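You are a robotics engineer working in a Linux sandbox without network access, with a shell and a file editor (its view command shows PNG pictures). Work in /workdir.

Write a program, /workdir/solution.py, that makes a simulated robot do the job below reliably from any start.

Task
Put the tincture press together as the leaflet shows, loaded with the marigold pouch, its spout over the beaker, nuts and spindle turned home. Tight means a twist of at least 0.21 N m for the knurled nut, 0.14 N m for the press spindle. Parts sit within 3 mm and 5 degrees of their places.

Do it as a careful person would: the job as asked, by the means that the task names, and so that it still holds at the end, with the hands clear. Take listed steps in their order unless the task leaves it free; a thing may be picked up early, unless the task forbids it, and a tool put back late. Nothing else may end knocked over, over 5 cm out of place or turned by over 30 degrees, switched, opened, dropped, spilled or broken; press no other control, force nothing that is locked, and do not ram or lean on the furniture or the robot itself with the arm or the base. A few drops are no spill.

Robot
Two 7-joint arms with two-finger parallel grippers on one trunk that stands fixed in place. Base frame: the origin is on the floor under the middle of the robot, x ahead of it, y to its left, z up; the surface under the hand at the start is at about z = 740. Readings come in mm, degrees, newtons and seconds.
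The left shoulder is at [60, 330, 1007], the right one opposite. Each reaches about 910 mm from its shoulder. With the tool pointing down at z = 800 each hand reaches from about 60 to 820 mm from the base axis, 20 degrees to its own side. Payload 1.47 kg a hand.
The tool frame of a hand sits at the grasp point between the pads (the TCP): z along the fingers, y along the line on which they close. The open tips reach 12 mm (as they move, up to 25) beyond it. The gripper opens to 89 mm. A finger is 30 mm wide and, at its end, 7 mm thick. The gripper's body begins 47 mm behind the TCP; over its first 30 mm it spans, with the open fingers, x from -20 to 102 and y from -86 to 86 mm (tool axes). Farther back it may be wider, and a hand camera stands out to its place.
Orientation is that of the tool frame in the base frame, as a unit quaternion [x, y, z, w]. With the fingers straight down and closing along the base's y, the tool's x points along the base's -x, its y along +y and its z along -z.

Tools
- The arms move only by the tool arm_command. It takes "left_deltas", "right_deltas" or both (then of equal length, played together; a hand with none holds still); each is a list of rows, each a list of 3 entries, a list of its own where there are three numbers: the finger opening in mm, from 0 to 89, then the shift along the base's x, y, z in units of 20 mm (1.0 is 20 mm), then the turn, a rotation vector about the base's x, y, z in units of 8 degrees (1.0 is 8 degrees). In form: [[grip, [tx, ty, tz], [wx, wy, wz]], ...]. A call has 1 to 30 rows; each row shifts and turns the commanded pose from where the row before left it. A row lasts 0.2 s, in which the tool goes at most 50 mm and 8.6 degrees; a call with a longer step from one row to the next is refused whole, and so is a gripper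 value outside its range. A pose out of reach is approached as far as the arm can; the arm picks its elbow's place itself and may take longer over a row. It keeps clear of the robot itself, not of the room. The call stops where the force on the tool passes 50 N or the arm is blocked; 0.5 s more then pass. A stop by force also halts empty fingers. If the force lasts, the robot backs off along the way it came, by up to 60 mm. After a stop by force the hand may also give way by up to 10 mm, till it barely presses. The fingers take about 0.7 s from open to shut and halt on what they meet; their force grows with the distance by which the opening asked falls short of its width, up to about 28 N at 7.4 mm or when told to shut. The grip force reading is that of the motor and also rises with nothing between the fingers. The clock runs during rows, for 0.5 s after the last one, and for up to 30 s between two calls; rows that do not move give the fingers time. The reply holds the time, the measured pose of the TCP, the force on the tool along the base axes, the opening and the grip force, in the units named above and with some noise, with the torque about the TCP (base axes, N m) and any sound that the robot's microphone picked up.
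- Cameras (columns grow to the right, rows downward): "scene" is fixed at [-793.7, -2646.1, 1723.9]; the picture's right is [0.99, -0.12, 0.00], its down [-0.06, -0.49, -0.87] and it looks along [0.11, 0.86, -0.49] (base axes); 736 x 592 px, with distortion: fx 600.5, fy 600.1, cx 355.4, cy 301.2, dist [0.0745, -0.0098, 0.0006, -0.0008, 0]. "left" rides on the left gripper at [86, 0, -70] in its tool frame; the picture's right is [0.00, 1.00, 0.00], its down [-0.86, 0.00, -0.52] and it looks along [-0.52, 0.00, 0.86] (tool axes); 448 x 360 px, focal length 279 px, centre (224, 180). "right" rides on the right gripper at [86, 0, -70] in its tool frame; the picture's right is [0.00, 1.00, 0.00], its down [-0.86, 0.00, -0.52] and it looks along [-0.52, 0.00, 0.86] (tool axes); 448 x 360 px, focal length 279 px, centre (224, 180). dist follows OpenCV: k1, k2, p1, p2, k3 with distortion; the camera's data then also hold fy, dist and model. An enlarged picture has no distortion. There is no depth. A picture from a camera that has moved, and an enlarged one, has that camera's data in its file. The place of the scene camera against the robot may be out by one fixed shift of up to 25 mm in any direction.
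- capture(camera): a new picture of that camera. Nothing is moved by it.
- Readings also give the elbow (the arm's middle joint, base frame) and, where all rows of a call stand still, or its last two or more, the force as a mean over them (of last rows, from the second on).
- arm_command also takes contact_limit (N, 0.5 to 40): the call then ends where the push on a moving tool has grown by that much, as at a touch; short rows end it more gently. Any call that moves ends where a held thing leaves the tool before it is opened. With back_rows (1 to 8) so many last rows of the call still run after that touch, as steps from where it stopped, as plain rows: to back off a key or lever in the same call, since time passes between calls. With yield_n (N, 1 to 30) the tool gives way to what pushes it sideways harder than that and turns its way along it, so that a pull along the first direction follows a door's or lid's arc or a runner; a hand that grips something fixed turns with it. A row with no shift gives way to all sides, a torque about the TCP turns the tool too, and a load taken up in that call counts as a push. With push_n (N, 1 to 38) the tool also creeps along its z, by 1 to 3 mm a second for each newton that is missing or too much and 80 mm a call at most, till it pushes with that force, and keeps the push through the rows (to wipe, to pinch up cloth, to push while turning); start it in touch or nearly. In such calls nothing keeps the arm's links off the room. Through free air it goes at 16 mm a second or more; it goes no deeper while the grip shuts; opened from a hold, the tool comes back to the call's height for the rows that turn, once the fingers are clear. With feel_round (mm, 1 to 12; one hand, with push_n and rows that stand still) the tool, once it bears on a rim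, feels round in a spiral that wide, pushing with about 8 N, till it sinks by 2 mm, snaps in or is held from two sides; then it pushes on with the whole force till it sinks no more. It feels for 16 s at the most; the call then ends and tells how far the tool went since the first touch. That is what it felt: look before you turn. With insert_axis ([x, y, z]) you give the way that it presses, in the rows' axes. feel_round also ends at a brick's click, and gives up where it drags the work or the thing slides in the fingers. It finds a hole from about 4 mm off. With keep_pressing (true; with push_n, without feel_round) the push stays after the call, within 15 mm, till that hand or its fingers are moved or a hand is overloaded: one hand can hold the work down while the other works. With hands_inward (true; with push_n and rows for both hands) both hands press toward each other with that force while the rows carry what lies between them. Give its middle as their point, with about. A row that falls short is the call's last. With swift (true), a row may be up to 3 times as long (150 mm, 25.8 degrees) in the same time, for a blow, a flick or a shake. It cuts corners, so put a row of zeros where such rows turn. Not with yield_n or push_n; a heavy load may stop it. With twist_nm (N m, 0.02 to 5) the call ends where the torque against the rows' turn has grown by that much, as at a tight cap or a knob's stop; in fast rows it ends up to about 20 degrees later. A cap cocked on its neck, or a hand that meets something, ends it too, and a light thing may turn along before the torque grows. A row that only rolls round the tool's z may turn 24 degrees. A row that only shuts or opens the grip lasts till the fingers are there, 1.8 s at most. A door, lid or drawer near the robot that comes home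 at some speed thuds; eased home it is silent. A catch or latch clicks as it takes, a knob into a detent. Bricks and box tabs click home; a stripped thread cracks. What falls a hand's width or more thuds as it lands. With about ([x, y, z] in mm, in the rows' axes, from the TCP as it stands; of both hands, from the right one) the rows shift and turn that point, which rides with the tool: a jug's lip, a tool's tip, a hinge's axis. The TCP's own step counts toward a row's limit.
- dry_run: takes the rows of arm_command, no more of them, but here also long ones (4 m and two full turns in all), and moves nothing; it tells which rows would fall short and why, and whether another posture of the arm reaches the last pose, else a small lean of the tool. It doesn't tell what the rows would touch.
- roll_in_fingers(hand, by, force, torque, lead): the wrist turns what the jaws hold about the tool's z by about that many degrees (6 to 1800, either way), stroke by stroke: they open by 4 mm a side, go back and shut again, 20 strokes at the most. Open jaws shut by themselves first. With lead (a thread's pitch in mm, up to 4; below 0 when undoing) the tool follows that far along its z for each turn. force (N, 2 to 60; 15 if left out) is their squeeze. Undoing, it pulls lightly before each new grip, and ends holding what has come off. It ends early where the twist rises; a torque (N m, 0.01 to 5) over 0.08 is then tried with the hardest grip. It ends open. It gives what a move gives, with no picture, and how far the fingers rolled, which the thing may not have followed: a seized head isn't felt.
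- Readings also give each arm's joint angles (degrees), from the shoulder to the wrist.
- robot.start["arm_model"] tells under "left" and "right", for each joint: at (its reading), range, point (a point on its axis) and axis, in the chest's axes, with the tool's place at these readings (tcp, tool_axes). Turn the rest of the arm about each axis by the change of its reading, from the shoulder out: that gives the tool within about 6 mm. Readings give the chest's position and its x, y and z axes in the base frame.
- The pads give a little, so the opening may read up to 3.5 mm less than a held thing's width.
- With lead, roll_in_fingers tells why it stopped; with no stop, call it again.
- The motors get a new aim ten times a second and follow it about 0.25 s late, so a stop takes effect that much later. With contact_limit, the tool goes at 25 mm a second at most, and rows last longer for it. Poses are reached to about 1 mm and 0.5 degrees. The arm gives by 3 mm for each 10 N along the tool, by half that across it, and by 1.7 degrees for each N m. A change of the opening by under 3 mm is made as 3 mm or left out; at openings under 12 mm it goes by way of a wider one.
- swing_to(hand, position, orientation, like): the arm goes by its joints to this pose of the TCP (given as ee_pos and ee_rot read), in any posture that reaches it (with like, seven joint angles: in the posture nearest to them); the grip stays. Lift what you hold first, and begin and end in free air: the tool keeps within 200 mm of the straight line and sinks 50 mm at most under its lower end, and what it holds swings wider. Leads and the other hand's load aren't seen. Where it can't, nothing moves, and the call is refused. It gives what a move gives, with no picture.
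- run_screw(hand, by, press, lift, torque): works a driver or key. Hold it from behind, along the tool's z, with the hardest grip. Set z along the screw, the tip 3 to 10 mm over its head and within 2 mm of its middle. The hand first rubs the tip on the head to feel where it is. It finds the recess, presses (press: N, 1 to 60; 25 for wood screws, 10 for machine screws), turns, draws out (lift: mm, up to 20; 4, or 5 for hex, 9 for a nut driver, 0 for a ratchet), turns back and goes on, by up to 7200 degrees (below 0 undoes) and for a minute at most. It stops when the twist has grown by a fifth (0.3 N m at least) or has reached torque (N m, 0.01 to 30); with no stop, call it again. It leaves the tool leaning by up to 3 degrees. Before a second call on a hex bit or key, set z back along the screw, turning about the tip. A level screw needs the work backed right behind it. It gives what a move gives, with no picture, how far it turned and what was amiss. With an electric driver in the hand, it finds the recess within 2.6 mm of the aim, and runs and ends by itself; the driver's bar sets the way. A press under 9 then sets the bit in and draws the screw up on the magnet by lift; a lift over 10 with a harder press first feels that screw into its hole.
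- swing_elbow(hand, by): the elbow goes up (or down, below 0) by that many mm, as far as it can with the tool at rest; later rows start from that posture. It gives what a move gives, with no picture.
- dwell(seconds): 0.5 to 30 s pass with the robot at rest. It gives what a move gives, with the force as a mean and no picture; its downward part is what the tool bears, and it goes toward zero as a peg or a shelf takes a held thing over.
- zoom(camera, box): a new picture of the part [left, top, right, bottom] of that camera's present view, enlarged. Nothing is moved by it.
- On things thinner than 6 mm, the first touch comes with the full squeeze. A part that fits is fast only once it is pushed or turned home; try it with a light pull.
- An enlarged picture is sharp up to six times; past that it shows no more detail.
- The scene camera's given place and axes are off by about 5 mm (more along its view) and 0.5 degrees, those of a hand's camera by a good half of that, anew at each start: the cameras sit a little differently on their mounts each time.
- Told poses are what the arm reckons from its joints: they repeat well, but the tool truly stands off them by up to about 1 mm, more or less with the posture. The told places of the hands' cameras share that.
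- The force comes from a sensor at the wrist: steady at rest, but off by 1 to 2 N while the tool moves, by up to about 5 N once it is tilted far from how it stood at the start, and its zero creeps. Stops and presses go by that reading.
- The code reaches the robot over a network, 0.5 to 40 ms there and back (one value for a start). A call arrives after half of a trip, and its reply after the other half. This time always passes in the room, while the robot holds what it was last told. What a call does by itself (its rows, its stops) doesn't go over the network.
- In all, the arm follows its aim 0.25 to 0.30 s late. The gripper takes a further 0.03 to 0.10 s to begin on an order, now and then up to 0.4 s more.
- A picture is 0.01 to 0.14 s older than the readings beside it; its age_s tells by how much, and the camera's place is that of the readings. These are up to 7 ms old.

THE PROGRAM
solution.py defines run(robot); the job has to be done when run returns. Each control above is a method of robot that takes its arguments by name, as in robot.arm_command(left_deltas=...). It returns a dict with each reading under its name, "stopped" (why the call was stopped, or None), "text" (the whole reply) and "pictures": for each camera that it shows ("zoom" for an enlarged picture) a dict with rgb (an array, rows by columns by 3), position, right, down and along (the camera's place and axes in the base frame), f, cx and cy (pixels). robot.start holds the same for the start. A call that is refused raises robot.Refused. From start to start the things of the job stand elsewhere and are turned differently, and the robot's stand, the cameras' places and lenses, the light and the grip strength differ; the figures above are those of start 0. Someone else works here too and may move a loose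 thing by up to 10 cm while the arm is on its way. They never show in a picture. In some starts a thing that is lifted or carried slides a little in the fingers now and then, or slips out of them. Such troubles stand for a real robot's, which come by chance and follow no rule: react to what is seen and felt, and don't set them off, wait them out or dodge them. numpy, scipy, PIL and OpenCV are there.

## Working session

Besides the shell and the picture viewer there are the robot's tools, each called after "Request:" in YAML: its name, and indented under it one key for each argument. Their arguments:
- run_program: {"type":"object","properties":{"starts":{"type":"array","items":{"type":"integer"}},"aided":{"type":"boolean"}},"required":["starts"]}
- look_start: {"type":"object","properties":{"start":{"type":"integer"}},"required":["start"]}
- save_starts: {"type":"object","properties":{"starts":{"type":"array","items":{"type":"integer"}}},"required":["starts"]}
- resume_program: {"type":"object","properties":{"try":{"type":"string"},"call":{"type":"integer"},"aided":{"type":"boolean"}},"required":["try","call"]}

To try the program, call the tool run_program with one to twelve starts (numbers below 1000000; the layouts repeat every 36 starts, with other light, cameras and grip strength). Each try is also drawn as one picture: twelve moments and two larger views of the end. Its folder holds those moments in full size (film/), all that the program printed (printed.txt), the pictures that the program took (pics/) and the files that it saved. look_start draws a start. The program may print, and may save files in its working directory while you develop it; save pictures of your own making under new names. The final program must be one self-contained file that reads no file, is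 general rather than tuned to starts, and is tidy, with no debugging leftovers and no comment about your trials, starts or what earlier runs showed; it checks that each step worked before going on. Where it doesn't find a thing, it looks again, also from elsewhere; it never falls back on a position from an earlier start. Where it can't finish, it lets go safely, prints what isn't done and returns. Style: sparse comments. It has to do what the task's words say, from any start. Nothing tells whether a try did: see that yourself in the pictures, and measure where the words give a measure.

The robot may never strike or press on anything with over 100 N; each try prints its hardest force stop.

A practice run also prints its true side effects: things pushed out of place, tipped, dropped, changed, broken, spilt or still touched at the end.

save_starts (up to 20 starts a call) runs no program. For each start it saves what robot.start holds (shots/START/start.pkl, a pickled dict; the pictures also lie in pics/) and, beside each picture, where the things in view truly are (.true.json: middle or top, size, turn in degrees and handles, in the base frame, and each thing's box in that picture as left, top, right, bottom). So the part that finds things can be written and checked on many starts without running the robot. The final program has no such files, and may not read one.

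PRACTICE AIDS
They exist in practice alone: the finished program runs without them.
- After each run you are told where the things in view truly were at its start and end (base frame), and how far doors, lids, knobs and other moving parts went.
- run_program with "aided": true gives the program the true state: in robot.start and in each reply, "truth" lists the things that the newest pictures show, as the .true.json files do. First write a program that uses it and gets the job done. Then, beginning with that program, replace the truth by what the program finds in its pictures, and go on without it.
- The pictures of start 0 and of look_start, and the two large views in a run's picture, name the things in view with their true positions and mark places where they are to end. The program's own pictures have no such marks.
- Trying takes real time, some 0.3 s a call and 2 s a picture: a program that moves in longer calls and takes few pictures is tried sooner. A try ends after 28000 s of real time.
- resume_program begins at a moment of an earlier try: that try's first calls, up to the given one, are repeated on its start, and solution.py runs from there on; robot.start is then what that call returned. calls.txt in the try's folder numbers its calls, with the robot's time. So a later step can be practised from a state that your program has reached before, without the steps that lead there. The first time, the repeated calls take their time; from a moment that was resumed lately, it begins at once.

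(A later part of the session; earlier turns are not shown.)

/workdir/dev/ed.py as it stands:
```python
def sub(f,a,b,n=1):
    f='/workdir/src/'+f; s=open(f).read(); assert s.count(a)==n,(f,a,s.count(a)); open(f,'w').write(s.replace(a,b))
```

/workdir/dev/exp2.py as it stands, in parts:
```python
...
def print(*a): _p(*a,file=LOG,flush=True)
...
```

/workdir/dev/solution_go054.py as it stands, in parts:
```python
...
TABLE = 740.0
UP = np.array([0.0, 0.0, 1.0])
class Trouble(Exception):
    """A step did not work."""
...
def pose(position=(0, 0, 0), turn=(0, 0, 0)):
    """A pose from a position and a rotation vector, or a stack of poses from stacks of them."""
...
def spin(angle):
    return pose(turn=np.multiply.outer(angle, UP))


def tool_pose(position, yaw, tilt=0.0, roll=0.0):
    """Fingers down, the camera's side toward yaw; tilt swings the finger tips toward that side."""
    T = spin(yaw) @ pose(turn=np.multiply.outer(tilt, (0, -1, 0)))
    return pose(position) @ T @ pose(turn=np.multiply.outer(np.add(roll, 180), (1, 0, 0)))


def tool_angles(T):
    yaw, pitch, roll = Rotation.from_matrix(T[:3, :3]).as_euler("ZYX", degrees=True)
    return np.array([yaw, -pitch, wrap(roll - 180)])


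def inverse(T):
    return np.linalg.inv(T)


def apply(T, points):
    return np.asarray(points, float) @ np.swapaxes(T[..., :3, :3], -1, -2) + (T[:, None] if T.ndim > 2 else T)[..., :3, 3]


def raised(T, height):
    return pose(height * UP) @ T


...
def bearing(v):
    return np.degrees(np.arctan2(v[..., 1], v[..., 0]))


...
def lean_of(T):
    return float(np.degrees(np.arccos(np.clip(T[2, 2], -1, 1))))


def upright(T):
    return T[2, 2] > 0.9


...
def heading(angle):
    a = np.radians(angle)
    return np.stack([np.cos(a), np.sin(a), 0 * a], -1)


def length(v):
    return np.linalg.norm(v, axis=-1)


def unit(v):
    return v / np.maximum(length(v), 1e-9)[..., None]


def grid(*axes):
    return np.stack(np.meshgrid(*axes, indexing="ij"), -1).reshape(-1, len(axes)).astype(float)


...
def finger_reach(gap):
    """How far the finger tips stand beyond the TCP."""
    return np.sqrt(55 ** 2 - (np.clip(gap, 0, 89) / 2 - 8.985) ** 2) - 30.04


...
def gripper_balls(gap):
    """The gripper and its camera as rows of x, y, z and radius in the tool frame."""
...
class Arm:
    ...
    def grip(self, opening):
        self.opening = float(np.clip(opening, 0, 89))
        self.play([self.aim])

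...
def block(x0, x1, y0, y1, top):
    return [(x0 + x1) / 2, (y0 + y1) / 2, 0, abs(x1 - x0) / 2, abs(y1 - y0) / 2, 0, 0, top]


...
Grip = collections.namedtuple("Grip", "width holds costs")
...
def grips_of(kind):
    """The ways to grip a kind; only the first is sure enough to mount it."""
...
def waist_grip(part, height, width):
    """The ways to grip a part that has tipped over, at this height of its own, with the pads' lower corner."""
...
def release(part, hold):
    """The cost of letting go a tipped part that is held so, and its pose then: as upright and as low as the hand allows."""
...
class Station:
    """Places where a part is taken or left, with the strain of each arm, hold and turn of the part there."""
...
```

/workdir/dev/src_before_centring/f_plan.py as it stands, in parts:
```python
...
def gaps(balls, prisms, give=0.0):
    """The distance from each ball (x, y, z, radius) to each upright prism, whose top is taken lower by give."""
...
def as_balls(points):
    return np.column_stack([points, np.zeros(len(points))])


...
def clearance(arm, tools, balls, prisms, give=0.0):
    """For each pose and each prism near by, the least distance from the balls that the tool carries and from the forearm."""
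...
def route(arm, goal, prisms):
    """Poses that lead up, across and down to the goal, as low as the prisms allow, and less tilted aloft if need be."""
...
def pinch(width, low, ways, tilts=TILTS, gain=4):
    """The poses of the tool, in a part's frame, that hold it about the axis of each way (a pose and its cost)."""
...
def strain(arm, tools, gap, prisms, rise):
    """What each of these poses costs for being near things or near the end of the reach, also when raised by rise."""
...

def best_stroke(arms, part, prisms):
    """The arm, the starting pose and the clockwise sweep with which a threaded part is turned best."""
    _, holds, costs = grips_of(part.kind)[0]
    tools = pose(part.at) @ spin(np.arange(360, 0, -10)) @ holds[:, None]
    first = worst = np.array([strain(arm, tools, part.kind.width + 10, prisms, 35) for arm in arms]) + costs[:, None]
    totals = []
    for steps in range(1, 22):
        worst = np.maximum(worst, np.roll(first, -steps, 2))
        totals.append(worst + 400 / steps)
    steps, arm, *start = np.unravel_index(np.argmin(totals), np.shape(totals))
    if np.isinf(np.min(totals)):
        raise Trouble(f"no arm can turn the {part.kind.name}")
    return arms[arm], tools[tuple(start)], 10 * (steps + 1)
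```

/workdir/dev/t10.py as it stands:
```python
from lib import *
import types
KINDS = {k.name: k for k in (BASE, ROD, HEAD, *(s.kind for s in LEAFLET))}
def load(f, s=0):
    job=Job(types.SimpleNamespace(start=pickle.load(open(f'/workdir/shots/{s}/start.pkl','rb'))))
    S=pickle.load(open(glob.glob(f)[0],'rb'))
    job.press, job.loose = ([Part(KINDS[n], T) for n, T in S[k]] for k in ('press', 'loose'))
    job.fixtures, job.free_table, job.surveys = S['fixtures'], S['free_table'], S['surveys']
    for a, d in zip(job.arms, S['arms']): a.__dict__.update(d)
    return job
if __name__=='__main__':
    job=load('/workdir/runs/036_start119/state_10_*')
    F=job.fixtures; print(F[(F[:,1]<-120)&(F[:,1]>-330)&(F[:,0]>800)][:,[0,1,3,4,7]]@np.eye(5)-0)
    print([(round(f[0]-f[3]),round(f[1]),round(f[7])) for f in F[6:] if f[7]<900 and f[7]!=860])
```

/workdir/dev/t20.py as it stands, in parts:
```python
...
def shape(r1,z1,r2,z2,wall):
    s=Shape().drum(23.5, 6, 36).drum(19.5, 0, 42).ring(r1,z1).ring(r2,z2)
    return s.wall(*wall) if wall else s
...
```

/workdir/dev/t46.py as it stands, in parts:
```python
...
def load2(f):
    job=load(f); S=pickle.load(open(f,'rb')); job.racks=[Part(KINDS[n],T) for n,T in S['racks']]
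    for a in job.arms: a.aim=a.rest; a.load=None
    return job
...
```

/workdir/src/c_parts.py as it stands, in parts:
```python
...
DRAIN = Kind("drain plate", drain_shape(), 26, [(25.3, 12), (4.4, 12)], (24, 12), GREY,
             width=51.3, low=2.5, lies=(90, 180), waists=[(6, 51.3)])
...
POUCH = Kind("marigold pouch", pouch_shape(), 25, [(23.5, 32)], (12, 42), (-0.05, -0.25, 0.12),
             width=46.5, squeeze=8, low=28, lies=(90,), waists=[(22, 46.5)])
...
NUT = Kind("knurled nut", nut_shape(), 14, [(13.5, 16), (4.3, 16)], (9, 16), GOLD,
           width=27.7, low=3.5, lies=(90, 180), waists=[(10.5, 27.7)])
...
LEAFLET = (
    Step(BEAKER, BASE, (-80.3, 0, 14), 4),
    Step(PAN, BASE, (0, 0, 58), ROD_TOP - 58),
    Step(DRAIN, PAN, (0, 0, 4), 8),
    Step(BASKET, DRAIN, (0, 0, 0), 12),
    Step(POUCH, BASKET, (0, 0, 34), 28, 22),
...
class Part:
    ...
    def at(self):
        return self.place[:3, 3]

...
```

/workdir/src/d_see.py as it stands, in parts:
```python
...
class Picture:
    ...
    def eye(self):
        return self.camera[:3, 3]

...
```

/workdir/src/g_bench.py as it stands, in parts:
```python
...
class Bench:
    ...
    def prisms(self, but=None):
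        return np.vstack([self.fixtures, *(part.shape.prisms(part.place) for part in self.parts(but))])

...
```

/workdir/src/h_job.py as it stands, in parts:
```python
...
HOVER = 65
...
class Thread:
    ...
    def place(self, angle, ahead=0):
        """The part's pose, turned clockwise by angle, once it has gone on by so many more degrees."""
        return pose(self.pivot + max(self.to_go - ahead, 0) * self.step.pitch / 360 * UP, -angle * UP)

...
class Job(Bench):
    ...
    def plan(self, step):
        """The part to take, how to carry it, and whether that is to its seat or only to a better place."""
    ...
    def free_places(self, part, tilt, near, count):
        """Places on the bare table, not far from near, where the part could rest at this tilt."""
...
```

```bash
cd /workdir && rm -rf dev/src_before_shove && cp -r src dev/src_before_shove && cd dev && python - <<'EOF'
from ed import sub
sub('f_plan.py', '''def best_stroke(arms, part, prisms):''', '''def best_shove(arms, part, prisms, spots):
    """The arm and the two poses between which its shut fingers push the part nearest to a spot where it is easy to grip."""
    round_spots = tool_pose(spots[:, None] + 30 * UP, np.arange(-90, 91, 45), 15)
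    spots = spots[np.min([strain(arm, round_spots, 60, prisms, 45).max(1) for arm in arms], 0) < 60]
    middle, corners = np.array([*part.middle[:2], TABLE]), apply(part.place, part.shape.corners()) * (1, 1, 0)
    tools = np.vstack(pose(middle) @ spin(np.arange(0, 360, 30))[:, None] @ pinch(0, 4, [(np.eye(4), 0)], range(-15, 61, 15)).holds)
    backs, ahead, balls = np.arange(10, 140, 4.0), np.arange(0, 121, 20.0), gripper_balls(0)
    options = [(np.inf, None, None, None)]
    for way in heading(np.arange(0, 360, 20)) if len(spots) else ():
        behind = pose(-backs[:, None] * way) @ tools[:, None]
        clear = clearance(arms[0], np.vstack(behind), balls, part.shape.prisms(part.place)).min(1).reshape(len(tools), -1) > 6
        first = behind[np.arange(len(tools)), clear.argmax(1)][clear.any(1)]
        paths = pose(ahead[:, None] * way) @ first[:, None]
        moves = np.maximum(ahead - 8, 0)[:, None] * way
        room = gaps(as_balls(corners) + np.pad(moves, ((0, 0), (0, 1)))[:, None], prisms).min((1, 2))
        left = length((middle + moves)[:, None] - spots).min(1)
        left[(np.minimum.accumulate(room) < min(room[0] - 1, 4)) | (ahead == 0)] = np.inf
        for arm in arms:
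            costs = 0.2 * np.maximum.accumulate(strain(arm, paths, 0, prisms, HOVER), 1) + left
            tool, step = np.unravel_index(costs.argmin(), costs.shape)
            options.append((costs[tool, step], arm, *paths[tool, [0, step]]))
    cost, *shove = min(options, key=lambda option: option[0])
    if np.isinf(cost):
        raise Trouble(f"no arm can get at the {part.kind.name}")
    return shove


def best_stroke(arms, part, prisms):''')
EOF
cat > t47.py <<'EOF'
from t46 import *
cases=sum((pickle.load(open(f'/workdir/dev/stuck{k}.pkl','rb')) for k in (1,2)),[])
rng=np.random.default_rng(0); rng.shuffle(cases); t0=time.time(); res=collections.Counter()
for f,k,T in cases[int(sys.argv[1])::2]:
    if time.time()-t0>float(sys.argv[2]): break
    job=load2(f); st=LEAFLET[k]; part=[p for p in job.loose if p.kind is st.kind][0]; part.place=T
    job.loose=[p for p in job.loose if p.kind is not st.kind or p is part]
    line=f"{f.split('/')[3][4:]} {st.kind.name} {lean_of(T):.0f} {part.middle[:2].round()} rel {(part.middle-job.press[0].at)[:2].round()}"; out='limit'
    for n in range(4):
        t1=time.time()
        try: arm,a,b=best_shove(job.arms,part,job.prisms(but=part),job.free_table[job.free_table[:,3]>70,:3])
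        except Trouble: out='noshove'; break
        d=(b-a)[:3,3]; line+=f" | {arm.hand[0]} {tool_angles(a)[:2].round()} d{d[:2].round()} {time.time()-t1:.0f}s"
        arm.aim=arm.rest; arm.gap=arm.opening=20
        try: route(arm,raised(a,HOVER),job.prisms())
        except Trouble: out='noroute'; break
        part.place=pose(d-8*unit(d))@part.place
        try: job.plan(st); out='ok'; break
        except Trouble: pass
    res[out]+=1
    print(out,line,flush=True)
print(res)
EOF
export OMP_NUM_THREADS=1; (python t47.py 0 400 > /tmp/o1.txt 2>&1 &) ; python t47.py 1 400 > /tmp/o2.txt 2>&1; sleep 25; cat /tmp/o1.txt /tmp/o2.txt | sort | cut -c1-190
```

```text
Counter({'ok': 37, 'noshove': 32, 'limit': 26})
Counter({'ok': 46, 'noshove': 36, 'limit': 17})
limit start108 beaker 90 [400. -80.] rel [-158.   -0.] | l [-60. -15.] d[ -3. -20.] 2s | l [-120.   45.] d[19. -7.] 2s | l [ 0. 60.] d[-15.  13.] 2s | r [ 30. -15.] d[ 15. -13.] 2s
limit start108 marigold pouch 90 [809. 453.] rel [251. 533.] | l [60. 45.] d[ 15. -13.] 1s | l [-30.  60.] d[-3. 20.] 1s | l [60. 45.] d[ 15. -13.] 1s | l [60. 60.] d[-3. 20.] 1s
limit start108 press spindle 84 [ 542. -375.] rel [ -16. -295.] | r [-30. -15.] d[-3. 20.] 1s | r [  0. -15.] d[  3. -20.] 1s | r [-30. -15.] d[-3. 20.] 1s | r [  0. -15.] d[  3. -20.] 1s
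limit start108 spacer tube 90 [ 554. -153.] rel [ -3. -73.] | l [30. 45.] d[20.  0.] 2s | r [120.  30.] d[-20.   0.] 2s | l [30. 45.] d[20.  0.] 2s | r [120.  30.] d[-20.   0.] 2s
limit start108 spacer tube 90 [ 576. -356.] rel [  18. -275.] | r [ 90. -15.] d[20.  0.] 2s | r [ 0. -0.] d[19. -7.] 2s | r [-60. -15.] d[-15.  13.] 2s | r [-60.  30.] d[ 15. -13.] 1s
limit start109 pressing plate 131 [644.  13.] rel [87. 43.] | l [-60.  30.] d[-10. -17.] 2s | l [-90.  30.] d[ -3. -20.] 2s | r [120.  15.] d[-3. 20.] 2s | l [-90.  60.] d[  3. -20.] 2s
limit start109 spacer tube 90 [ 542. -322.] rel [ -16. -292.] | r [90. 30.] d[10. 59.] 1s | l [ 0. 45.] d[ -3. -20.] 2s | r [90. 30.] d[ 3. 20.] 2s | l [ 0. 45.] d[ -3. -20.] 2s
limit start109 spacer tube 90 [ 598. -355.] rel [  40. -325.] | r [-90. -15.] d[31. 26.] 1s | r [-90. -15.] d[10. 17.] 1s | r [90. 60.] d[-10. -17.] 1s | r [-90. -15.] d[10. 17.] 1s
limit start109 spacer tube 90 [ 612. -211.] rel [  54. -181.] | r [150.  15.] d[ -3. -20.] 2s | r [ 60. -15.] d[-10. -17.] 2s | r [-60. -15.] d[-10. -17.] 2s | l [ 0. 45.] d[20.  0.] 2s
limit start65 beaker 90 [415. -22.] rel [-192. -142.] | r [ 30. -15.] d[20.  0.] 2s | r [ 30. -15.] d[40.  0.] 2s | r [ 30. -15.] d[40.  0.] 2s | l [60. 60.] d[-20.   0.] 2s
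limit start65 beaker 90 [435.  40.] rel [-173.  -80.] | r [120.  45.] d[-10. -59.] 2s | l [-60. -15.] d[19. -7.] 2s | r [ 30. -15.] d[40.  0.] 2s | r [ 30. -15.] d[20.  0.] 2s
limit start65 spacer tube 90 [ 630. -157.] rel [  22. -275.] | l [ 0. 45.] d[ 20. -35.] 2s | r [90. 60.] d[-20.   0.] 1s | r [-60.  30.] d[ 15. -13.] 2s | r [90. 45.] d[-20.   0.] 2s
limit start65 spacer tube 90 [ 634. -144.] rel [  26. -262.] | r [120.  -0.] d[-19.  -7.] 2s | r [-60.  60.] d[10. 17.] 2s | l [ 0. 45.] d[15. 13.] 2s | r [-30.  15.] d[-19.  -7.] 2s
limit start66 drain plate 90 [807. 114.] rel [149.  44.] | l [-60.  45.] d[  3. -20.] 1s | l [-60.  60.] d[  3. -20.] 1s | l [-60.  60.] d[  3. -20.] 1s | r [60. 45.] d[ 3. 20.] 1s
limit start66 knurled nut 90 [656. -47.] rel [  -2. -117.] | r [60. 15.] d[-20.   0.] 2s | l [30. 60.] d[19. -7.] 2s | r [60. 15.] d[-20.   0.] 1s | l [30. 60.] d[19. -7.] 2s
limit start66 marigold pouch 0 [854. 360.] rel [196. 289.] | l [30. 30.] d[19.  7.] 1s | l [-30.  45.] d[19. -7.] 1s | l [-30.  45.] d[20.  0.] 1s | l [-30.  45.] d[20.  0.] 1s
limit start67 knurled nut 90 [ 899. -382.] rel [ 191. -302.] | r [-30.  45.] d[ -21. -118.] 1s | r [-30.  45.] d[-10. -17.] 1s | r [-30.  45.] d[-15. -13.] 1s | r [30. 60.] d[ -3. -20.] 1s
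limit start67 press basket 90 [804.  28.] rel [ 96. 107.] | l [-60.  45.] d[  3. -20.] 1s | l [-30.  30.] d[ -3. -20.] 1s | l [-60.  45.] d[  3. -20.] 1s | l [-30.  30.] d[ -3. -20.] 1s
limit start67 press spindle 84 [ 777. -273.] rel [  69. -193.] | r [-60.  15.] d[-3. 20.] 1s | r [60. 30.] d[ 10. -17.] 1s | r [ 0. 15.] d[-10.  17.] 1s | r [60. 30.] d[ 10. -17.] 1s
limit start67 spacer tube 90 [ 730. -185.] rel [  22. -105.] | r [60. 30.] d[-19.  -7.] 1s | r [90. 45.] d[20.  0.] 1s | r [60. 30.] d[-19.  -7.] 1s | r [60. 15.] d[-19.  -7.] 1s
limit start67 spacer tube 90 [ 836. -375.] rel [ 128. -294.] | r [-30.  30.] d[-15.  13.] 1s | r [30. 30.] d[-7. 39.] 1s | r [-30.  30.] d[-40.  69.] 1s | r [60. 30.] d[  3. -20.] 1s
limit start67 spacer tube 90 [ 859. -214.] rel [ 151. -134.] | r [30. 45.] d[-30.  52.] 1s | r [ 0. 30.] d[-3. 20.] 1s | r [60. 30.] d[20.  0.] 1s | r [60. 30.] d[19. -7.] 1s
limit start67 spacer tube 90 [ 877. -282.] rel [ 170. -202.] | r [-30.  45.] d[ 3. 20.] 1s | r [30. 45.] d[  3. -20.] 1s | r [-30.  45.] d[-3. 20.] 1s | r [30. 45.] d[  3. -20.] 1s
limit start67 spacer tube 90 [ 883. -325.] rel [ 176. -244.] | r [-30.  45.] d[-10.  59.] 1s | r [-30.  45.] d[-3. 20.] 1s | r [30. 30.] d[ 15. -13.] 1s | r [ 0. 30.] d[ 15. -13.] 1s
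limit start68 spacer tube 90 [585.  33.] rel [-23. -88.] | l [30. 45.] d[19. -7.] 2s | r [90. 30.] d[-19.   7.] 2s | l [30. 45.] d[19. -7.] 2s | r [90. 30.] d[-19.   7.] 2s
limit start70 marigold pouch 0 [884. 299.] rel [175. 180.] | l [-30.  45.] d[20.  0.] 1s | l [-30.  45.] d[20.  0.] 1s | l [-30.  45.] d[20.  0.] 1s | l [-30.  45.] d[20.  0.] 1s
limit start70 marigold pouch 90 [867. 370.] rel [158. 250.] | l [-30.  45.] d[-14. -79.] 1s | l [-60.  60.] d[ 3. 20.] 1s | l [-30.  45.] d[-40. -69.] 1s | l [-60.  30.] d[ 7. 39.] 1s
limit start70 marigold pouch 90 [901. 374.] rel [192. 255.] | l [-30.  60.] d[  3. -20.] 1s | l [30. 45.] d[  3. -20.] 1s | l [30. 45.] d[  3. -20.] 1s | l [30. 45.] d[  3. -20.] 1s
limit start70 press basket 90 [807. 551.] rel [ 99. 432.] | l [60. 45.] d[ 15. -13.] 1s | l [60. 45.] d[ 15. -13.] 1s | l [60. 45.] d[ 15. -13.] 1s | l [60. 45.] d[ 15. -13.] 1s
limit start70 press basket 90 [822. 401.] rel [114. 281.] | l [-30.  30.] d[ 3. 20.] 1s | l [-60.  45.] d[ 3. 20.] 1s | l [ 0. 30.] d[ -3. -20.] 1s | l [-60.  45.] d[ 3. 20.] 1s
limit start70 spacer tube 90 [ 740. -179.] rel [  32. -299.] | r [60. 45.] d[-15.  13.] 1s | r [-60.  60.] d[19. -7.] 1s | r [60. 45.] d[-15.  13.] 1s | l [ 0. 30.] d[19. -7.] 1s
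limit start70 spacer tube 90 [728. -24.] rel [  20. -144.] | l [30. 45.] d[19. -7.] 1s | r [60. 30.] d[ -3. -20.] 1s | l [30. 60.] d[ 15. -13.] 1s | l [30. 60.] d[ 15. -13.] 1s
limit start71 spacer tube 90 [ 693. -371.] rel [  36. -292.] | r [-150.   -0.] d[-19.   7.] 1s | r [-60.  30.] d[ 15. -13.] 1s | r [60. 60.] d[ 15. -13.] 1s | r [60. 45.] d[-19.   7.] 1s
limit start71 spacer tube 90 [ 712. -338.] rel [  55. -259.] | r [60. 15.] d[-20.   0.] 1s | r [30. 15.] d[ 15. -13.] 1s | r [60. 15.] d[-20.   0.] 1s | r [-30.  15.] d[ 15. -13.] 1s
limit start71 spacer tube 90 [ 796. -340.] rel [ 138. -260.] | r [-30.  15.] d[-3. 20.] 1s | r [-30.  15.] d[-3. 20.] 1s | r [60. 45.] d[-3. 20.] 1s | r [60. 45.] d[-3. 20.] 1s
limit start74 knurled nut 90 [ 892. -459.] rel [ 184. -429.] | r [-30.  45.] d[ 7. 39.] 1s | r [-30.  45.] d[ 3. 20.] 1s | r [30. 60.] d[ -3. -20.] 1s | r [-30.  45.] d[ 3. 20.] 1s
limit start74 press spindle 84 [ 881. -283.] rel [ 173. -254.] | r [ 0. 30.] d[ 10. -59.] 1s | r [30. 45.] d[-17. -98.] 1s | r [-30.  45.] d[-14.  79.] 1s | r [-30.  45.] d[-61.  51.] 1s
limit start74 spacer tube 90 [ 728. -397.] rel [  20. -367.] | r [30. 30.] d[-3. 20.] 1s | r [-120.  -15.] d[10. 17.] 1s | r [30. 45.] d[ 3. 20.] 1s | r [60. 45.] d[ 15. -13.] 1s
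limit start74 spacer tube 90 [ 734. -215.] rel [  26. -185.] | r [60. 30.] d[-10. -17.] 1s | r [-60.  45.] d[10. 17.] 1s | r [60. 30.] d[-10. -17.] 1s | r [-60.  45.] d[10. 17.] 1s
limit start74 spacer tube 90 [ 741. -129.] rel [ 33. -99.] | r [60. 30.] d[-19.  -7.] 1s | r [60. 30.] d[-10.  17.] 1s | r [30. 15.] d[10. 17.] 1s | r [90. 45.] d[19.  7.] 1s
limit start74 spacer tube 90 [ 743. -320.] rel [  35. -290.] | r [-60.  45.] d[ 15. -13.] 1s | r [60. 30.] d[-15.  13.] 1s | r [-60.  45.] d[ 15. -13.] 1s | r [60. 30.] d[-15.  13.] 1s
limit start74 spacer tube 90 [ 750. -314.] rel [  42. -284.] | r [-60.  15.] d[-15. -13.] 1s | r [-60.  30.] d[-19.  -7.] 1s | r [60. 30.] d[19. -7.] 1s | r [60. 45.] d[19. -7.] 1s
limit start74 spacer tube 90 [ 790. -170.] rel [  82. -139.] | r [60. 30.] d[-10. -17.] 1s | r [60. 30.] d[ -7. -39.] 1s | r [30. 15.] d[ -3. -20.] 1s | r [-30.  30.] d[-10.  17.] 1s
noshove start108 spacer tube 90 [ 553. -362.] rel [  -5. -282.]
noshove start109 knurled nut 90 [ 677. -135.] rel [ 119. -105.] | r [60. 30.] d[ 10. -59.] 2s | r [60. 30.] d[  3. -20.] 2s
noshove start109 spacer tube 90 [ 566. -223.] rel [   8. -193.]
noshove start109 spacer tube 90 [ 606. -297.] rel [  49. -267.]
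noshove start109 spacer tube 90 [ 608. -245.] rel [  49. -215.] | r [-30. -15.] d[-10. -17.] 2s
noshove start109 spacer tube 90 [ 627. -243.] rel [  69. -213.] | r [-30.  15.] d[-20.   0.] 2s
noshove start65 knurled nut 90 [ 847. -116.] rel [ 239. -235.]
noshove start66 drain plate 90 [806. 316.] rel [148. 246.] | l [-60.  30.] d[ 3. 20.] 1s
noshove start66 knurled nut 90 [ 728. -177.] rel [  70. -247.]
noshove start66 knurled nut 90 [725.  19.] rel [ 67. -52.]
noshove start66 marigold pouch 0 [915. 410.] rel [258. 339.] | l [30. 45.] d[ 10. -17.] 1s
noshove start67 knurled nut 0 [ 929. -298.] rel [ 221. -218.]
noshove start67 knurled nut 0 [ 934. -233.] rel [ 226. -153.]
noshove start67 knurled nut 0 [ 936. -295.] rel [ 228. -215.]
noshove start67 knurled nut 0 [ 944. -254.] rel [ 236. -174.]
noshove start67 knurled nut 180 [ 916. -222.] rel [ 208. -142.]
noshove start67 knurled nut 90 [ 782. -259.] rel [  73. -179.] | r [30. 15.] d[ -3. -20.] 1s
noshove start67 knurled nut 90 [ 828. -307.] rel [ 120. -227.] | r [-30.  30.] d[-56.  21.] 1s
noshove start67 spacer tube 90 [ 720. -300.] rel [  12. -219.] | r [ 0. 15.] d[15. 13.] 1s | r [60. 45.] d[ 10. -17.] 1s
noshove start67 spacer tube 90 [ 728. -381.] rel [  20. -301.] | r [60. 45.] d[19. -7.] 1s | r [60. 60.] d[19. -7.] 1s | r [60. 15.] d[20.  0.] 1s
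noshove start67 spacer tube 90 [ 771. -219.] rel [  63. -139.] | r [60. 30.] d[ 15. -13.] 1s | r [60. 30.] d[ -7. -39.] 1s
noshove start67 spacer tube 90 [ 804. -157.] rel [ 96. -77.]
noshove start68 spacer tube 90 [ 626. -172.] rel [  17. -293.] | r [-60. -15.] d[-3. 20.] 2s
noshove start68 spacer tube 90 [587. -96.] rel [ -21. -217.]
noshove start68 spacer tube 90 [655. -55.] rel [  47. -177.] | r [ 0. -0.] d[ -3. -20.] 2s
noshove start70 marigold pouch 0 [921. 310.] rel [213. 191.] | l [-30.  45.] d[ 15. -13.] 1s | l [-30.  45.] d[20.  0.] 1s
noshove start70 marigold pouch 0 [927. 347.] rel [219. 228.] | l [-30.  45.] d[19. -7.] 1s
noshove start70 press spindle 84 [ 831. -185.] rel [ 123. -305.]
noshove start70 press spindle 84 [ 861. -209.] rel [ 154. -329.] | r [60. 45.] d[20.  0.] 1s | r [60. 45.] d[20.  0.] 1s
noshove start70 spacer tube 90 [ 723. -167.] rel [  15. -287.] | r [-60.  45.] d[10. 17.] 1s | r [-60.  60.] d[10. 17.] 1s | r [60. 45.] d[15. 13.] 1s
noshove start70 spacer tube 90 [ 736. -133.] rel [  28. -253.] | r [-30.  30.] d[ 15. -13.] 1s
noshove start70 spacer tube 90 [ 753. -129.] rel [  45. -249.]
noshove start70 spacer tube 90 [ 807. -142.] rel [  99. -262.] | r [60. 60.] d[-10.  17.] 1s
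noshove start70 spacer tube 90 [737. -63.] rel [  30. -183.] | l [30. 60.] d[  3. -20.] 1s
noshove start70 spacer tube 90 [748. -78.] rel [  40. -198.]
noshove start70 spacer tube 90 [748. -81.] rel [  41. -201.]
noshove start70 spacer tube 90 [764.  32.] rel [ 56. -88.] | r [ 0. 45.] d[19.  7.] 1s
noshove start71 crossbar 0 [ 786. -197.] rel [ 129. -118.] | r [-60.  15.] d[ 3. 20.] 1s
noshove start71 knurled nut 180 [ 700. -420.] rel [  42. -340.]
noshove start71 knurled nut 90 [ 736. -363.] rel [  78. -284.]
noshove start71 knurled nut 90 [ 804. -357.] rel [ 146. -278.] | r [-60.  30.] d[  3. -20.] 1s
noshove start71 spacer tube 90 [ 681. -289.] rel [  24. -210.]
noshove start71 spacer tube 90 [ 699. -398.] rel [  42. -318.]
noshove start71 spacer tube 90 [ 735. -196.] rel [  78. -116.] | r [-30. -15.] d[20.  0.] 1s
noshove start71 spacer tube 90 [ 741. -218.] rel [  83. -138.]
noshove start71 spacer tube 90 [ 751. -135.] rel [ 93. -56.]
noshove start71 spacer tube 90 [ 758. -202.] rel [ 100. -123.]
noshove start71 spacer tube 90 [ 758. -264.] rel [ 100. -184.]
noshove start71 spacer tube 90 [ 766. -232.] rel [ 109. -152.]
noshove start71 spacer tube 90 [ 789. -226.] rel [ 131. -146.]
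noshove start71 spacer tube 90 [ 791. -257.] rel [ 133. -178.] | r [60. 15.] d[ 3. 20.] 1s | r [60. 15.] d[ 3. 20.] 1s | r [60. 30.] d[  3. -20.] 1s
noshove start74 drain plate 0 [803.  -2.] rel [95. 28.] | l [-60.  60.] d[-15. -13.] 1s
noshove start74 drain plate 180 [820. -52.] rel [112. -22.]
noshove start74 drain plate 180 [856. -61.] rel [148. -31.] | r [30. 30.] d[ 3. 20.] 0s
noshove start74 drain plate 90 [ 773. -180.] rel [  65. -150.]
noshove start74 drain plate 90 [ 844. -110.] rel [136. -81.]
noshove start74 drain plate 90 [795. -17.] rel [87. 12.] | l [-60.  60.] d[-15. -13.] 1s
noshove start74 drain plate 90 [804. -39.] rel [96. -9.]
noshove start74 drain plate 90 [820. -68.] rel [112. -38.] | r [30. 30.] d[-20.  35.] 1s
noshove start74 knurled nut 90 [ 745. -370.] rel [  37. -340.]
noshove start74 knurled nut 90 [ 802. -313.] rel [  94. -283.] | r [-60.  30.] d[ -3. -20.] 1s
noshove start74 pressing plate 131 [804.  60.] rel [96. 90.] | l [-60.  60.] d[-31. -26.] 1s | l [-60.  30.] d[  3. -20.] 1s | l [-60.  45.] d[ -3. -20.] 1s
noshove start74 pressing plate 131 [869. 120.] rel [161. 150.]
noshove start74 spacer tube 90 [ 746. -291.] rel [  38. -261.]
noshove start74 spacer tube 90 [ 754. -223.] rel [  46. -193.]
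noshove start74 spacer tube 90 [ 810. -204.] rel [ 102. -174.] | r [60. 45.] d[ -3. -20.] 1s
noshove start74 spacer tube 90 [ 826. -206.] rel [ 118. -176.] | r [ 0. 30.] d[-15.  13.] 1s | r [30. 15.] d[ 10. -17.] 1s | r [60. 30.] d[ 15. -13.] 1s
noshove start74 spacer tube 90 [ 833. -214.] rel [ 125. -184.]
ok start108 press basket 90 [657. 327.] rel [ 98. 407.] | l [60. 45.] d[  7. -39.] 1s
ok start108 press basket 90 [819. 315.] rel [261. 395.] | l [-30.  45.] d[-17. -98.] 1s | l [-30.  30.] d[-92.  77.] 1s
ok start108 press basket 90 [822. 319.] rel [263. 399.] | l [-30.  45.] d[-17. -98.] 1s | l [-30.  30.] d[-92.  77.] 1s
ok start108 press basket 90 [841. 298.] rel [283. 379.] | l [-30.  45.] d[-40.  69.] 1s | l [60. 30.] d[  7. -39.] 1s | l [30. 45.] d[-46.  39.] 1s
ok start108 press spindle 84 [ 647. -484.] rel [  90. -404.] | r [-90.  45.] d[94. 34.] 1s
ok start108 spacer tube 90 [ 546. -253.] rel [ -11. -173.] | r [-60.  45.] d[ 3. 20.] 2s
ok start108 spacer tube 90 [ 553. -258.] rel [  -5. -179.] | r [60. 45.] d[31. 26.] 2s
ok start108 spacer tube 90 [ 561. -390.] rel [   3. -310.] | r [90. 15.] d[15. 13.] 1s
ok start108 spacer tube 90 [ 564. -256.] rel [   6. -177.] | r [60. 45.] d[31. 26.] 2s
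ok start109 knurled nut 90 [ 624. -240.] rel [  66. -210.] | r [-30. -15.] d[  21. -118.] 1s
ok start109 press basket 90 [812. 281.] rel [254. 311.] | l [ 0. 30.] d[-38. -14.] 1s | l [-30.  45.] d[-38. -14.] 1s
ok start109 pressing plate 131 [651. 221.] rel [ 94. 251.] | l [-90.  45.] d[50. 87.] 1s
ok start109 spacer tube 90 [ 529. -277.] rel [ -29. -247.] | r [60. 45.] d[-3. 20.] 2s
ok start109 spacer tube 90 [ 559. -149.] rel [   1. -119.] | r [-120.  -15.] d[-100.    0.] 2s
ok start109 spacer tube 90 [ 718. -258.] rel [ 160. -228.] | r [60. 60.] d[-20.   0.] 1s
ok start65 beaker 90 [ 480. -109.] rel [-128. -229.] | r [150.  15.] d[-75. -27.] 2s
ok start65 beaker 90 [436.  51.] rel [-172.  -69.] | r [  0. -15.] d[38. 14.] 2s
ok start65 knurled nut 0 [ 829. -122.] rel [ 221. -242.] | r [60. 60.] d[-19.   7.] 1s | r [60. 60.] d[-40.   0.] 1s
ok start65 knurled nut 90 [753. -27.] rel [ 145. -147.] | r [60. 30.] d[ -21. -118.] 1s
ok start65 spacer tube 90 [644. -53.] rel [  35. -171.] | r [ 0. 15.] d[-20.   0.] 2s
ok start65 spacer tube 90 [734. -32.] rel [ 126. -150.] | r [60. 15.] d[  60. -104.] 1s | r [ 0. 30.] d[ 50. -87.] 1s | r [30. 30.] d[-92. -77.] 1s
ok start66 knurled nut 90 [601. -30.] rel [ -57. -101.] | l [30. 60.] d[  21. -118.] 2s
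ok start66 press basket 90 [791. 264.] rel [133. 194.] | l [-60.  30.] d[-14.  79.] 1s
ok start66 press spindle 84 [ 554. -255.] rel [-104. -325.] | r [120.  45.] d[77. 64.] 1s
ok start66 press spindle 84 [ 652. -229.] rel [  -5. -299.] | r [-30.  -0.] d[-10.  17.] 1s | r [30. -0.] d[-3. 20.] 1s | l [ 0. 45.] d[ -3. -20.] 1s
ok start66 press spindle 84 [ 803. -310.] rel [ 145. -381.] | r [-30.  30.] d[-80.   0.] 1s
ok start66 spacer tube 90 [ 631. -118.] rel [ -27. -188.] | r [-60.  60.] d[-7. 39.] 2s
ok start66 spacer tube 90 [ 688. -177.] rel [  30. -248.] | r [-30.  15.] d[-20.   0.] 2s | r [-60.  15.] d[-20.   0.] 2s
ok start66 spacer tube 90 [593. -21.] rel [-65. -91.] | l [30. 60.] d[-38.  14.] 2s
ok start66 spacer tube 90 [770. -89.] rel [ 112. -160.] | r [60. 30.] d[-60.   0.] 1s
ok start66 spacer tube 90 [790.  -2.] rel [132. -73.] | r [60. 45.] d[ -21. -118.] 1s
ok start67 drain plate 180 [816. 130.] rel [107. 209.] | l [-60.  60.] d[ -3. -20.] 1s
ok start67 drain plate 90 [799.  77.] rel [ 90. 157.] | l [30. 30.] d[ -3. -20.] 1s
ok start67 drain plate 90 [833. 253.] rel [124. 333.] | l [-30.  45.] d[-46. -39.] 1s
ok start67 drain plate 90 [844. 320.] rel [135. 400.] | l [-30.  45.] d[-92. -77.] 1s
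ok start67 knurled nut 90 [ 863. -408.] rel [ 155. -328.] | r [30. 45.] d[ -60. -104.] 1s
ok start67 knurled nut 90 [ 881. -265.] rel [ 173. -185.] | r [30. 45.] d[-30.  52.] 1s | r [30. 45.] d[-19.   7.] 1s
ok start67 press basket 90 [805. 143.] rel [ 97. 223.] | l [-30.  30.] d[-21. 118.] 1s
ok start67 press basket 90 [806. 177.] rel [ 98. 257.] | l [30. 45.] d[-21. 118.] 1s
ok start67 press spindle 84 [ 779. -507.] rel [  72. -427.] | r [-60.  45.] d[-80.   0.] 1s
ok start67 press spindle 84 [ 846. -435.] rel [ 139. -355.] | r [30. 45.] d[-40. -69.] 1s | r [30. 45.] d[-120.    0.] 1s
ok start67 press spindle 84 [ 849. -320.] rel [ 141. -240.] | r [30. 45.] d[ -60. -104.] 0s | r [ 0. 15.] d[-10. -59.] 1s | r [30. 45.] d[-94. -34.] 1s
ok start67 press spindle 84 [ 867. -373.] rel [ 159. -293.] | r [30. 45.] d[ -21. -118.] 1s | r [30. 60.] d[-20. -35.] 1s | r [-30.  30.] d[-14.  79.] 1s | r [30. 45.] d[-75. -27.] 1s
ok start67 spacer tube 90 [ 694. -320.] rel [ -14. -240.] | r [30. 15.] d[ -21. -118.] 1s
ok start67 spacer tube 90 [ 701. -386.] rel [  -7. -306.] | r [-60.  30.] d[  3. -20.] 1s
ok start67 spacer tube 90 [ 742. -213.] rel [  34. -133.] | r [60. 30.] d[-46. -39.] 1s
ok start67 spacer tube 90 [ 786. -401.] rel [  79. -321.] | r [-60.  45.] d[-19.  -7.] 1s | r [-60.  30.] d[-10. -17.] 1s | r [30. 15.] d[15. 13.] 1s | r [60. 45.] d[-38. -14.] 1s
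ok start67 spacer tube 90 [ 821. -361.] rel [ 113. -281.] | r [-30.  15.] d[  7. -39.] 1s
ok start68 beaker 90 [ 500. -161.] rel [-108. -281.] | r [90. 30.] d[-40.  69.] 2s
ok start68 beaker 90 [498. -52.] rel [-110. -172.] | r [-60.  60.] d[-46. -39.] 2s
ok start68 marigold pouch 90 [736. 178.] rel [128.  57.] | l [-90.  30.] d[-21. 118.] 1s
ok start68 marigold pouch 90 [773. 130.] rel [165.  10.] | r [60. 45.] d[-7. 39.] 1s | l [120. -15.] d[-21. 118.] 1s
ok start68 press basket 90 [736. 356.] rel [127. 236.] | l [-120.  -15.] d[-40.  69.] 1s
ok start68 spacer tube 90 [ 591. -168.] rel [ -16. -289.] | r [-60.  45.] d[ 14. -79.] 2s
ok start68 spacer tube 90 [ 767. -115.] rel [ 158. -236.] | r [60. 30.] d[ -60. -104.] 1s
ok start68 spacer tube 90 [564.  23.] rel [-44. -97.] | r [-60. -15.] d[-19.   7.] 2s | l [30. 60.] d[-38.  14.] 2s
ok start68 spacer tube 90 [600.  21.] rel [  -7. -101.] | r [90. 45.] d[-20.   0.] 2s | l [30. 60.] d[ 15. -13.] 2s | r [90. 30.] d[-20.   0.] 2s | r [90. 30.] d[-20.   0.] 2s
ok start70 drain plate 90 [798. 343.] rel [ 91. 224.] | l [30. 30.] d[-40. -69.] 1s
ok start70 knurled nut 90 [ 714. -228.] rel [   6. -347.] | r [-90. -15.] d[-113.   41.] 1s
ok start70 knurled nut 90 [ 794. -217.] rel [  86. -336.] | r [60. 45.] d[-113.  -41.] 1s
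ok start70 marigold pouch 90 [848. 437.] rel [139. 318.] | l [ 0. 30.] d[-40.  69.] 1s | l [30. 30.] d[ -60. -104.] 1s
ok start70 press basket 90 [669. 569.] rel [-39. 449.] | l [90. 45.] d[113. -41.] 1s
ok start70 spacer tube 90 [ 696. -170.] rel [ -12. -290.] | r [-60. -15.] d[-3. 20.] 1s | r [-30.  60.] d[ -3. -20.] 1s | r [-30.  60.] d[ -3. -20.] 1s | r [30. 15.] d[-10.  17.] 1s
ok start70 spacer tube 90 [ 710. -228.] rel [   2. -348.] | r [-60. -15.] d[-14.  79.] 1s
ok start70 spacer tube 90 [ 719. -204.] rel [  11. -324.] | r [60. 45.] d[ 10. -17.] 1s
ok start70 spacer tube 90 [ 721. -208.] rel [  13. -327.] | r [60. 45.] d[-10.  17.] 1s
ok start70 spacer tube 90 [ 755. -211.] rel [  47. -331.] | r [60. 60.] d[-20.   0.] 1s | r [-60.  30.] d[19. -7.] 1s
ok start71 knurled nut 90 [ 594. -197.] rel [ -63. -117.] | l [ 0. 45.] d[-92.  77.] 2s
ok start71 knurled nut 90 [ 798. -376.] rel [ 140. -296.] | r [60. 30.] d[ 10. -59.] 1s | r [30. 45.] d[-120.    0.] 1s | r [-90. -15.] d[-80.   0.] 1s
ok start71 marigold pouch 90 [817. 307.] rel [159. 387.] | l [-30.  45.] d[-77. -64.] 1s
ok start74 beaker 90 [533. -22.] rel [-175.    8.] | l [90. 60.] d[ 31. -26.] 2s
ok start74 drain plate 0 [818. -70.] rel [111. -40.] | r [30. 30.] d[-10.  17.] 1s | r [60. 30.] d[-3. 20.] 1s
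ok start74 knurled nut 90 [ 780. -391.] rel [  71. -361.] | r [30. 45.] d[-120.    0.] 1s
ok start74 knurled nut 90 [ 785. -497.] rel [  77. -467.] | r [-60.  45.] d[-113.   41.] 1s
ok start74 marigold pouch 90 [834. 379.] rel [126. 409.] | l [30. 45.] d[ -60. -104.] 1s
ok start74 press spindle 84 [ 804. -308.] rel [  95. -278.] | r [30. 30.] d[-30. -52.] 1s
ok start74 press spindle 84 [ 824. -276.] rel [ 116. -246.] | r [30. 30.] d[ -21. -118.] 1s
ok start74 press spindle 84 [ 833. -366.] rel [ 125. -336.] | r [30. 45.] d[-80.   0.] 1s
ok start74 press spindle 84 [ 866. -369.] rel [ 157. -339.] | r [30. 45.] d[-10. -59.] 1s | r [-30.  45.] d[-46. -39.] 1s | r [-30.  30.] d[-75.  27.] 1s
ok start74 pressing plate 131 [849. 134.] rel [141. 164.] | l [-30.  30.] d[14. 79.] 1s | l [-30.  45.] d[-20. -35.] 1s | l [ 0. 30.] d[-21. 118.] 1s | l [-30.  45.] d[-77. -64.] 1s
ok start74 spacer tube 90 [ 624. -283.] rel [ -84. -253.] | r [-60.  60.] d[-3. 20.] 1s | r [-90.  60.] d[20.  0.] 1s | r [-60.  60.] d[-3. 20.] 1s | r [-60.  60.] d[-3. 20.] 1s
ok start74 spacer tube 90 [ 724. -368.] rel [  16. -338.] | r [30. 45.] d[-3. 20.] 1s
ok start74 spacer tube 90 [ 730. -200.] rel [  22. -170.] | r [60. 30.] d[-15. -13.] 1s | r [ 0. 15.] d[ 3. 20.] 1s | r [60. 30.] d[-15. -13.] 1s
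```

```bash
cd /workdir/dev && cat > t48.py <<'EOF'
from t46 import *
cases=sum((pickle.load(open(f'/workdir/dev/stuck{k}.pkl','rb')) for k in (1,2)),[])
res=collections.defaultdict(collections.Counter)
for f,k,T in cases:
    st=LEAFLET[k]; kind=st.kind
    if kind.rack or upright(T): continue
    job=load2(f); part=[p for p in job.loose if p.kind is st.kind][0]; part.place=T
    prisms = np.vstack([job.prisms(but=part), block(0, 1200, -800, 800, TABLE + 2)])
    g=waist_grip(part,*kind.waists[0]); src=Station(job.arms,kind,g,[T],prisms).costs.min()
    places=job.free_places(part, 0, (450, 0.7 * part.at[1], TABLE), 12)
    costs, rests = map(np.array, zip(*(release(part, hold) for hold in g.holds)))
    tg=Station(job.arms, kind, g._replace(holds=rests @ g.holds), places, prisms, 9, kind.lift + 20).costs.min() if places else np.inf
    btw=job.free_places(part, lean_of(part.place), (part.at + job.press[0].at) / 2 - (100, 0, 0), 80)
    res[kind.name,round(lean_of(T))][f'src {np.isfinite(src)} target {np.isfinite(tg)}']+=1
    if np.isfinite(src): print(f.split('/')[3],kind.name,part.middle[:2].round(),round(src),len(places),round(tg,0),len(btw))
for k in res: print(k,dict(res[k]))
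EOF
OMP_NUM_THREADS=1 python t48.py
```

```text
('marigold pouch', 90) {'src False target True': 10}
('drain plate', 180) {'src False target True': 7}
('pressing plate', 131) {'src False target True': 6}
('drain plate', 90) {'src False target True': 15}
('knurled nut', 90) {'src False target True': 30}
('beaker', 90) {'src False target True': 10}
('press basket', 90) {'src False target True': 16}
('knurled nut', 180) {'src False target True': 3}
```

```bash
cd /workdir/dev && cat > t49.py <<'EOF'
from t46 import *
import lib
def end_grip(part,size):
    waist, holds, costs = part.middle, [], []
    inset = np.clip((waist[2] - TABLE - 2) / 1.42, 2.5, 12)
    for side, tilt in grid((0,180), np.arange(-30, 61, 10)):
        tool = tool_pose(waist, bearing(part.place[:3, 1]) + side, tilt)
        holds.append(inverse(part.place) @ tool @ pose((np.sign(tilt) * (15 - inset), 0, inset - finger_reach(size))))
        costs.append((tilt / 20) ** 2)
    return Grip(size, np.array(holds), np.array(costs))
ENDS={NUT:16,DRAIN:12,POUCH:42}
def grips(part,ends):
    if upright(part.place): return grips_of(part.kind)
    g=[waist_grip(part,*w) for w in part.kind.waists]
    if ends and part.kind in ENDS and part.on_side: g.append(end_grip(part,ENDS[part.kind]))
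    return g
def src_cost(job,part,places,ends):
    P=np.vstack([job.prisms(but=part), block(0, 1200, -800, 800, TABLE + 2)]) if not upright(part.place) else job.prisms(but=part)
    return np.min([Station(job.arms,part.kind,g,places,P).costs.min((0,1)).reshape(len(places),-1).min(1) for g in grips(part,ends)],0)
def shove2(job,part,ends,real):
    arms,prisms,spots=job.arms,job.prisms(but=part),job.free_table[job.free_table[:,3]>70,:3]
    round_spots = tool_pose(spots[:, None] + 30 * UP, np.arange(-90, 91, 45), 15)
    spots = spots[np.min([strain(arm, round_spots, 60, prisms, 45).max(1) for arm in arms], 0) < 60]
    middle, corners = np.array([*part.middle[:2], TABLE]), apply(part.place, part.shape.corners()) * (1, 1, 0)
    tools = np.vstack(pose(middle) @ spin(np.arange(0, 360, 30))[:, None] @ pinch(0, 4, [(np.eye(4), 0)], range(-15, 61, 15)).holds)
    backs, ahead, balls = np.arange(10, 140, 4.0), np.arange(0, 121, 20.0), gripper_balls(0)
    options = [(np.inf, None, None, None)]
    for way in heading(np.arange(0, 360, 20)) if len(spots) else ():
        behind = pose(-backs[:, None] * way) @ tools[:, None]
        clear = clearance(arms[0], np.vstack(behind), balls, part.shape.prisms(part.place)).min(1).reshape(len(tools), -1) > 6
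        first = behind[np.arange(len(tools)), clear.argmax(1)][clear.any(1)]
        paths = pose(ahead[:, None] * way) @ first[:, None]
        moves = np.maximum(ahead - 8, 0)[:, None] * way
        room = gaps(as_balls(corners) + np.pad(moves, ((0, 0), (0, 1)))[:, None], prisms).min((1, 2))
        left = length((middle + moves)[:, None] - spots).min(1)
        if real: left=left+np.minimum(src_cost(job,part,pose(moves)@part.place,ends),150)
        left[(np.minimum.accumulate(room) < min(room[0] - 1, 4)) | (ahead == 0)] = np.inf
        for arm in arms:
            costs = 0.2 * np.maximum.accumulate(strain(arm, paths, 0, prisms, HOVER), 1) + left
            tool, step = np.unravel_index(costs.argmin(), costs.shape)
            options.append((costs[tool, step], arm, *paths[tool, [0, step]]))
    cost, *shove = min(options, key=lambda option: option[0])
    if np.isinf(cost): raise Trouble("")
    return shove
if __name__=='__main__':
    cases=sum((pickle.load(open(f'/workdir/dev/stuck{k}.pkl','rb')) for k in (1,2)),[])
    res=collections.defaultdict(collections.Counter); ends=int(sys.argv[1]); real=int(sys.argv[2])
    for f,k,T in cases:
        st=LEAFLET[k]; kind=st.kind
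        if kind.rack or upright(T): continue
        job=load2(f); part=[p for p in job.loose if p.kind is st.kind][0]; part.place=T; out='limit'
        for n in range(5):
            if np.isfinite(src_cost(job,part,[part.place],ends)[0]): out=f'ok{min(n,2)}'; break
            try: arm,a,b=shove2(job,part,ends,real)
            except Trouble: out='noshove'; break
            d=(b-a)[:3,3]; part.place=pose(d-8*unit(d))@part.place
        res[kind.name,round(lean_of(T))][out]+=1; res['all'][out]+=1
    print('ends',ends,'real',real)
    for k in res: print('  ',k,dict(sorted(res[k].items())))
EOF
export OMP_NUM_THREADS=1; (python t49.py 0 1 > /tmp/o1.txt 2>&1 &) ; timeout 570 python t49.py 1 1 > /tmp/o2.txt 2>&1; sleep 5; cat /tmp/o1.txt /tmp/o2.txt
```

```text
ends 1 real 1
   ('marigold pouch', 90) {'limit': 2, 'ok0': 7, 'ok1': 1}
   all {'limit': 6, 'noshove': 29, 'ok0': 20, 'ok1': 36, 'ok2': 6}
   ('drain plate', 180) {'noshove': 5, 'ok1': 2}
   ('pressing plate', 131) {'noshove': 2, 'ok1': 2, 'ok2': 2}
   ('drain plate', 90) {'limit': 1, 'noshove': 9, 'ok0': 3, 'ok1': 2}
   ('knurled nut', 90) {'limit': 1, 'noshove': 11, 'ok0': 10, 'ok1': 7, 'ok2': 1}
   ('beaker', 90) {'ok1': 10}
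   ('press basket', 90) {'limit': 2, 'ok1': 11, 'ok2': 3}
   ('knurled nut', 180) {'noshove': 2, 'ok1': 1}
```

```bash
sleep 45; cat /tmp/o1.txt; pgrep -f t49 | wc -l; cd /workdir; grep -h "spotted\|SURVEY" runs/054_start65/log.txt | head -1; cd dev; python - <<'EOF'
from t46 import *
for s in (65,67,71,74):
    job=load2(glob.glob(f'/workdir/runs/054_start{s}/state_0_*')[0]); F=job.fixtures[4:]
    print(s,job.press[0].at[:2].round(),[(round(f[0]-f[3]),round(f[1]-f[4]),round(f[1]+f[4]),round(f[7]-740)) for f in F if f[7] in (790,890) and f[0]-f[3]<1000])
EOF
```

```text
ends 0 real 1
   ('marigold pouch', 90) {'limit': 4, 'ok1': 5, 'ok2': 1}
   all {'limit': 10, 'noshove': 31, 'ok1': 48, 'ok2': 8}
   ('drain plate', 180) {'noshove': 5, 'ok1': 2}
   ('pressing plate', 131) {'noshove': 2, 'ok1': 2, 'ok2': 2}
   ('drain plate', 90) {'limit': 1, 'noshove': 9, 'ok1': 5}
   ('knurled nut', 90) {'limit': 3, 'noshove': 13, 'ok1': 12, 'ok2': 2}
   ('beaker', 90) {'ok1': 10}
   ('press basket', 90) {'limit': 2, 'ok1': 11, 'ok2': 3}
   ('knurled nut', 180) {'noshove': 2, 'ok1': 1}
0
[80 46s rt46] spotted press base 0.65 [608.78 119.84 740.  ] -0.21 0.0
65 [608. 120.] [(670, -705, -530, 150), (985, -535, -475, 150), (965, -480, -470, 150), (945, -475, -465, 150), (930, -470, -455, 150), (915, -460, -340, 150), (900, -345, -270, 150), (915, -275, -260, 150), (935, -110, -100, 150), (875, -105, -95, 150), (795, -100, 80, 50), (810, 75, 270, 50), (825, 265, 345, 50), (915, 580, 595, 150), (900, 590, 670, 150), (915, 665, 680, 150), (940, 675, 720, 150)]
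67 [708. -80.] [(905, -205, -195, 150), (855, -200, 55, 50), (850, 50, 230, 50), (855, 225, 240, 50), (875, 235, 245, 150), (880, 565, 575, 150), (770, 570, 720, 150)]
71 [658. -80.] [(990, -705, -670, 150), (975, -675, -650, 150), (960, -655, -535, 150), (950, -540, -475, 150), (960, -480, -460, 150), (825, -385, -225, 50), (815, -230, 55, 50), (830, 50, 60, 50), (980, 380, 390, 150), (960, 385, 400, 150), (950, 395, 460, 150), (960, 455, 475, 150), (975, 470, 480, 150), (720, 565, 720, 150)]
74 [708. -30.] [(770, -705, -675, 150), (915, -210, -200, 50), (900, -205, 230, 50), (920, 225, 235, 50), (770, 615, 720, 150)]
```

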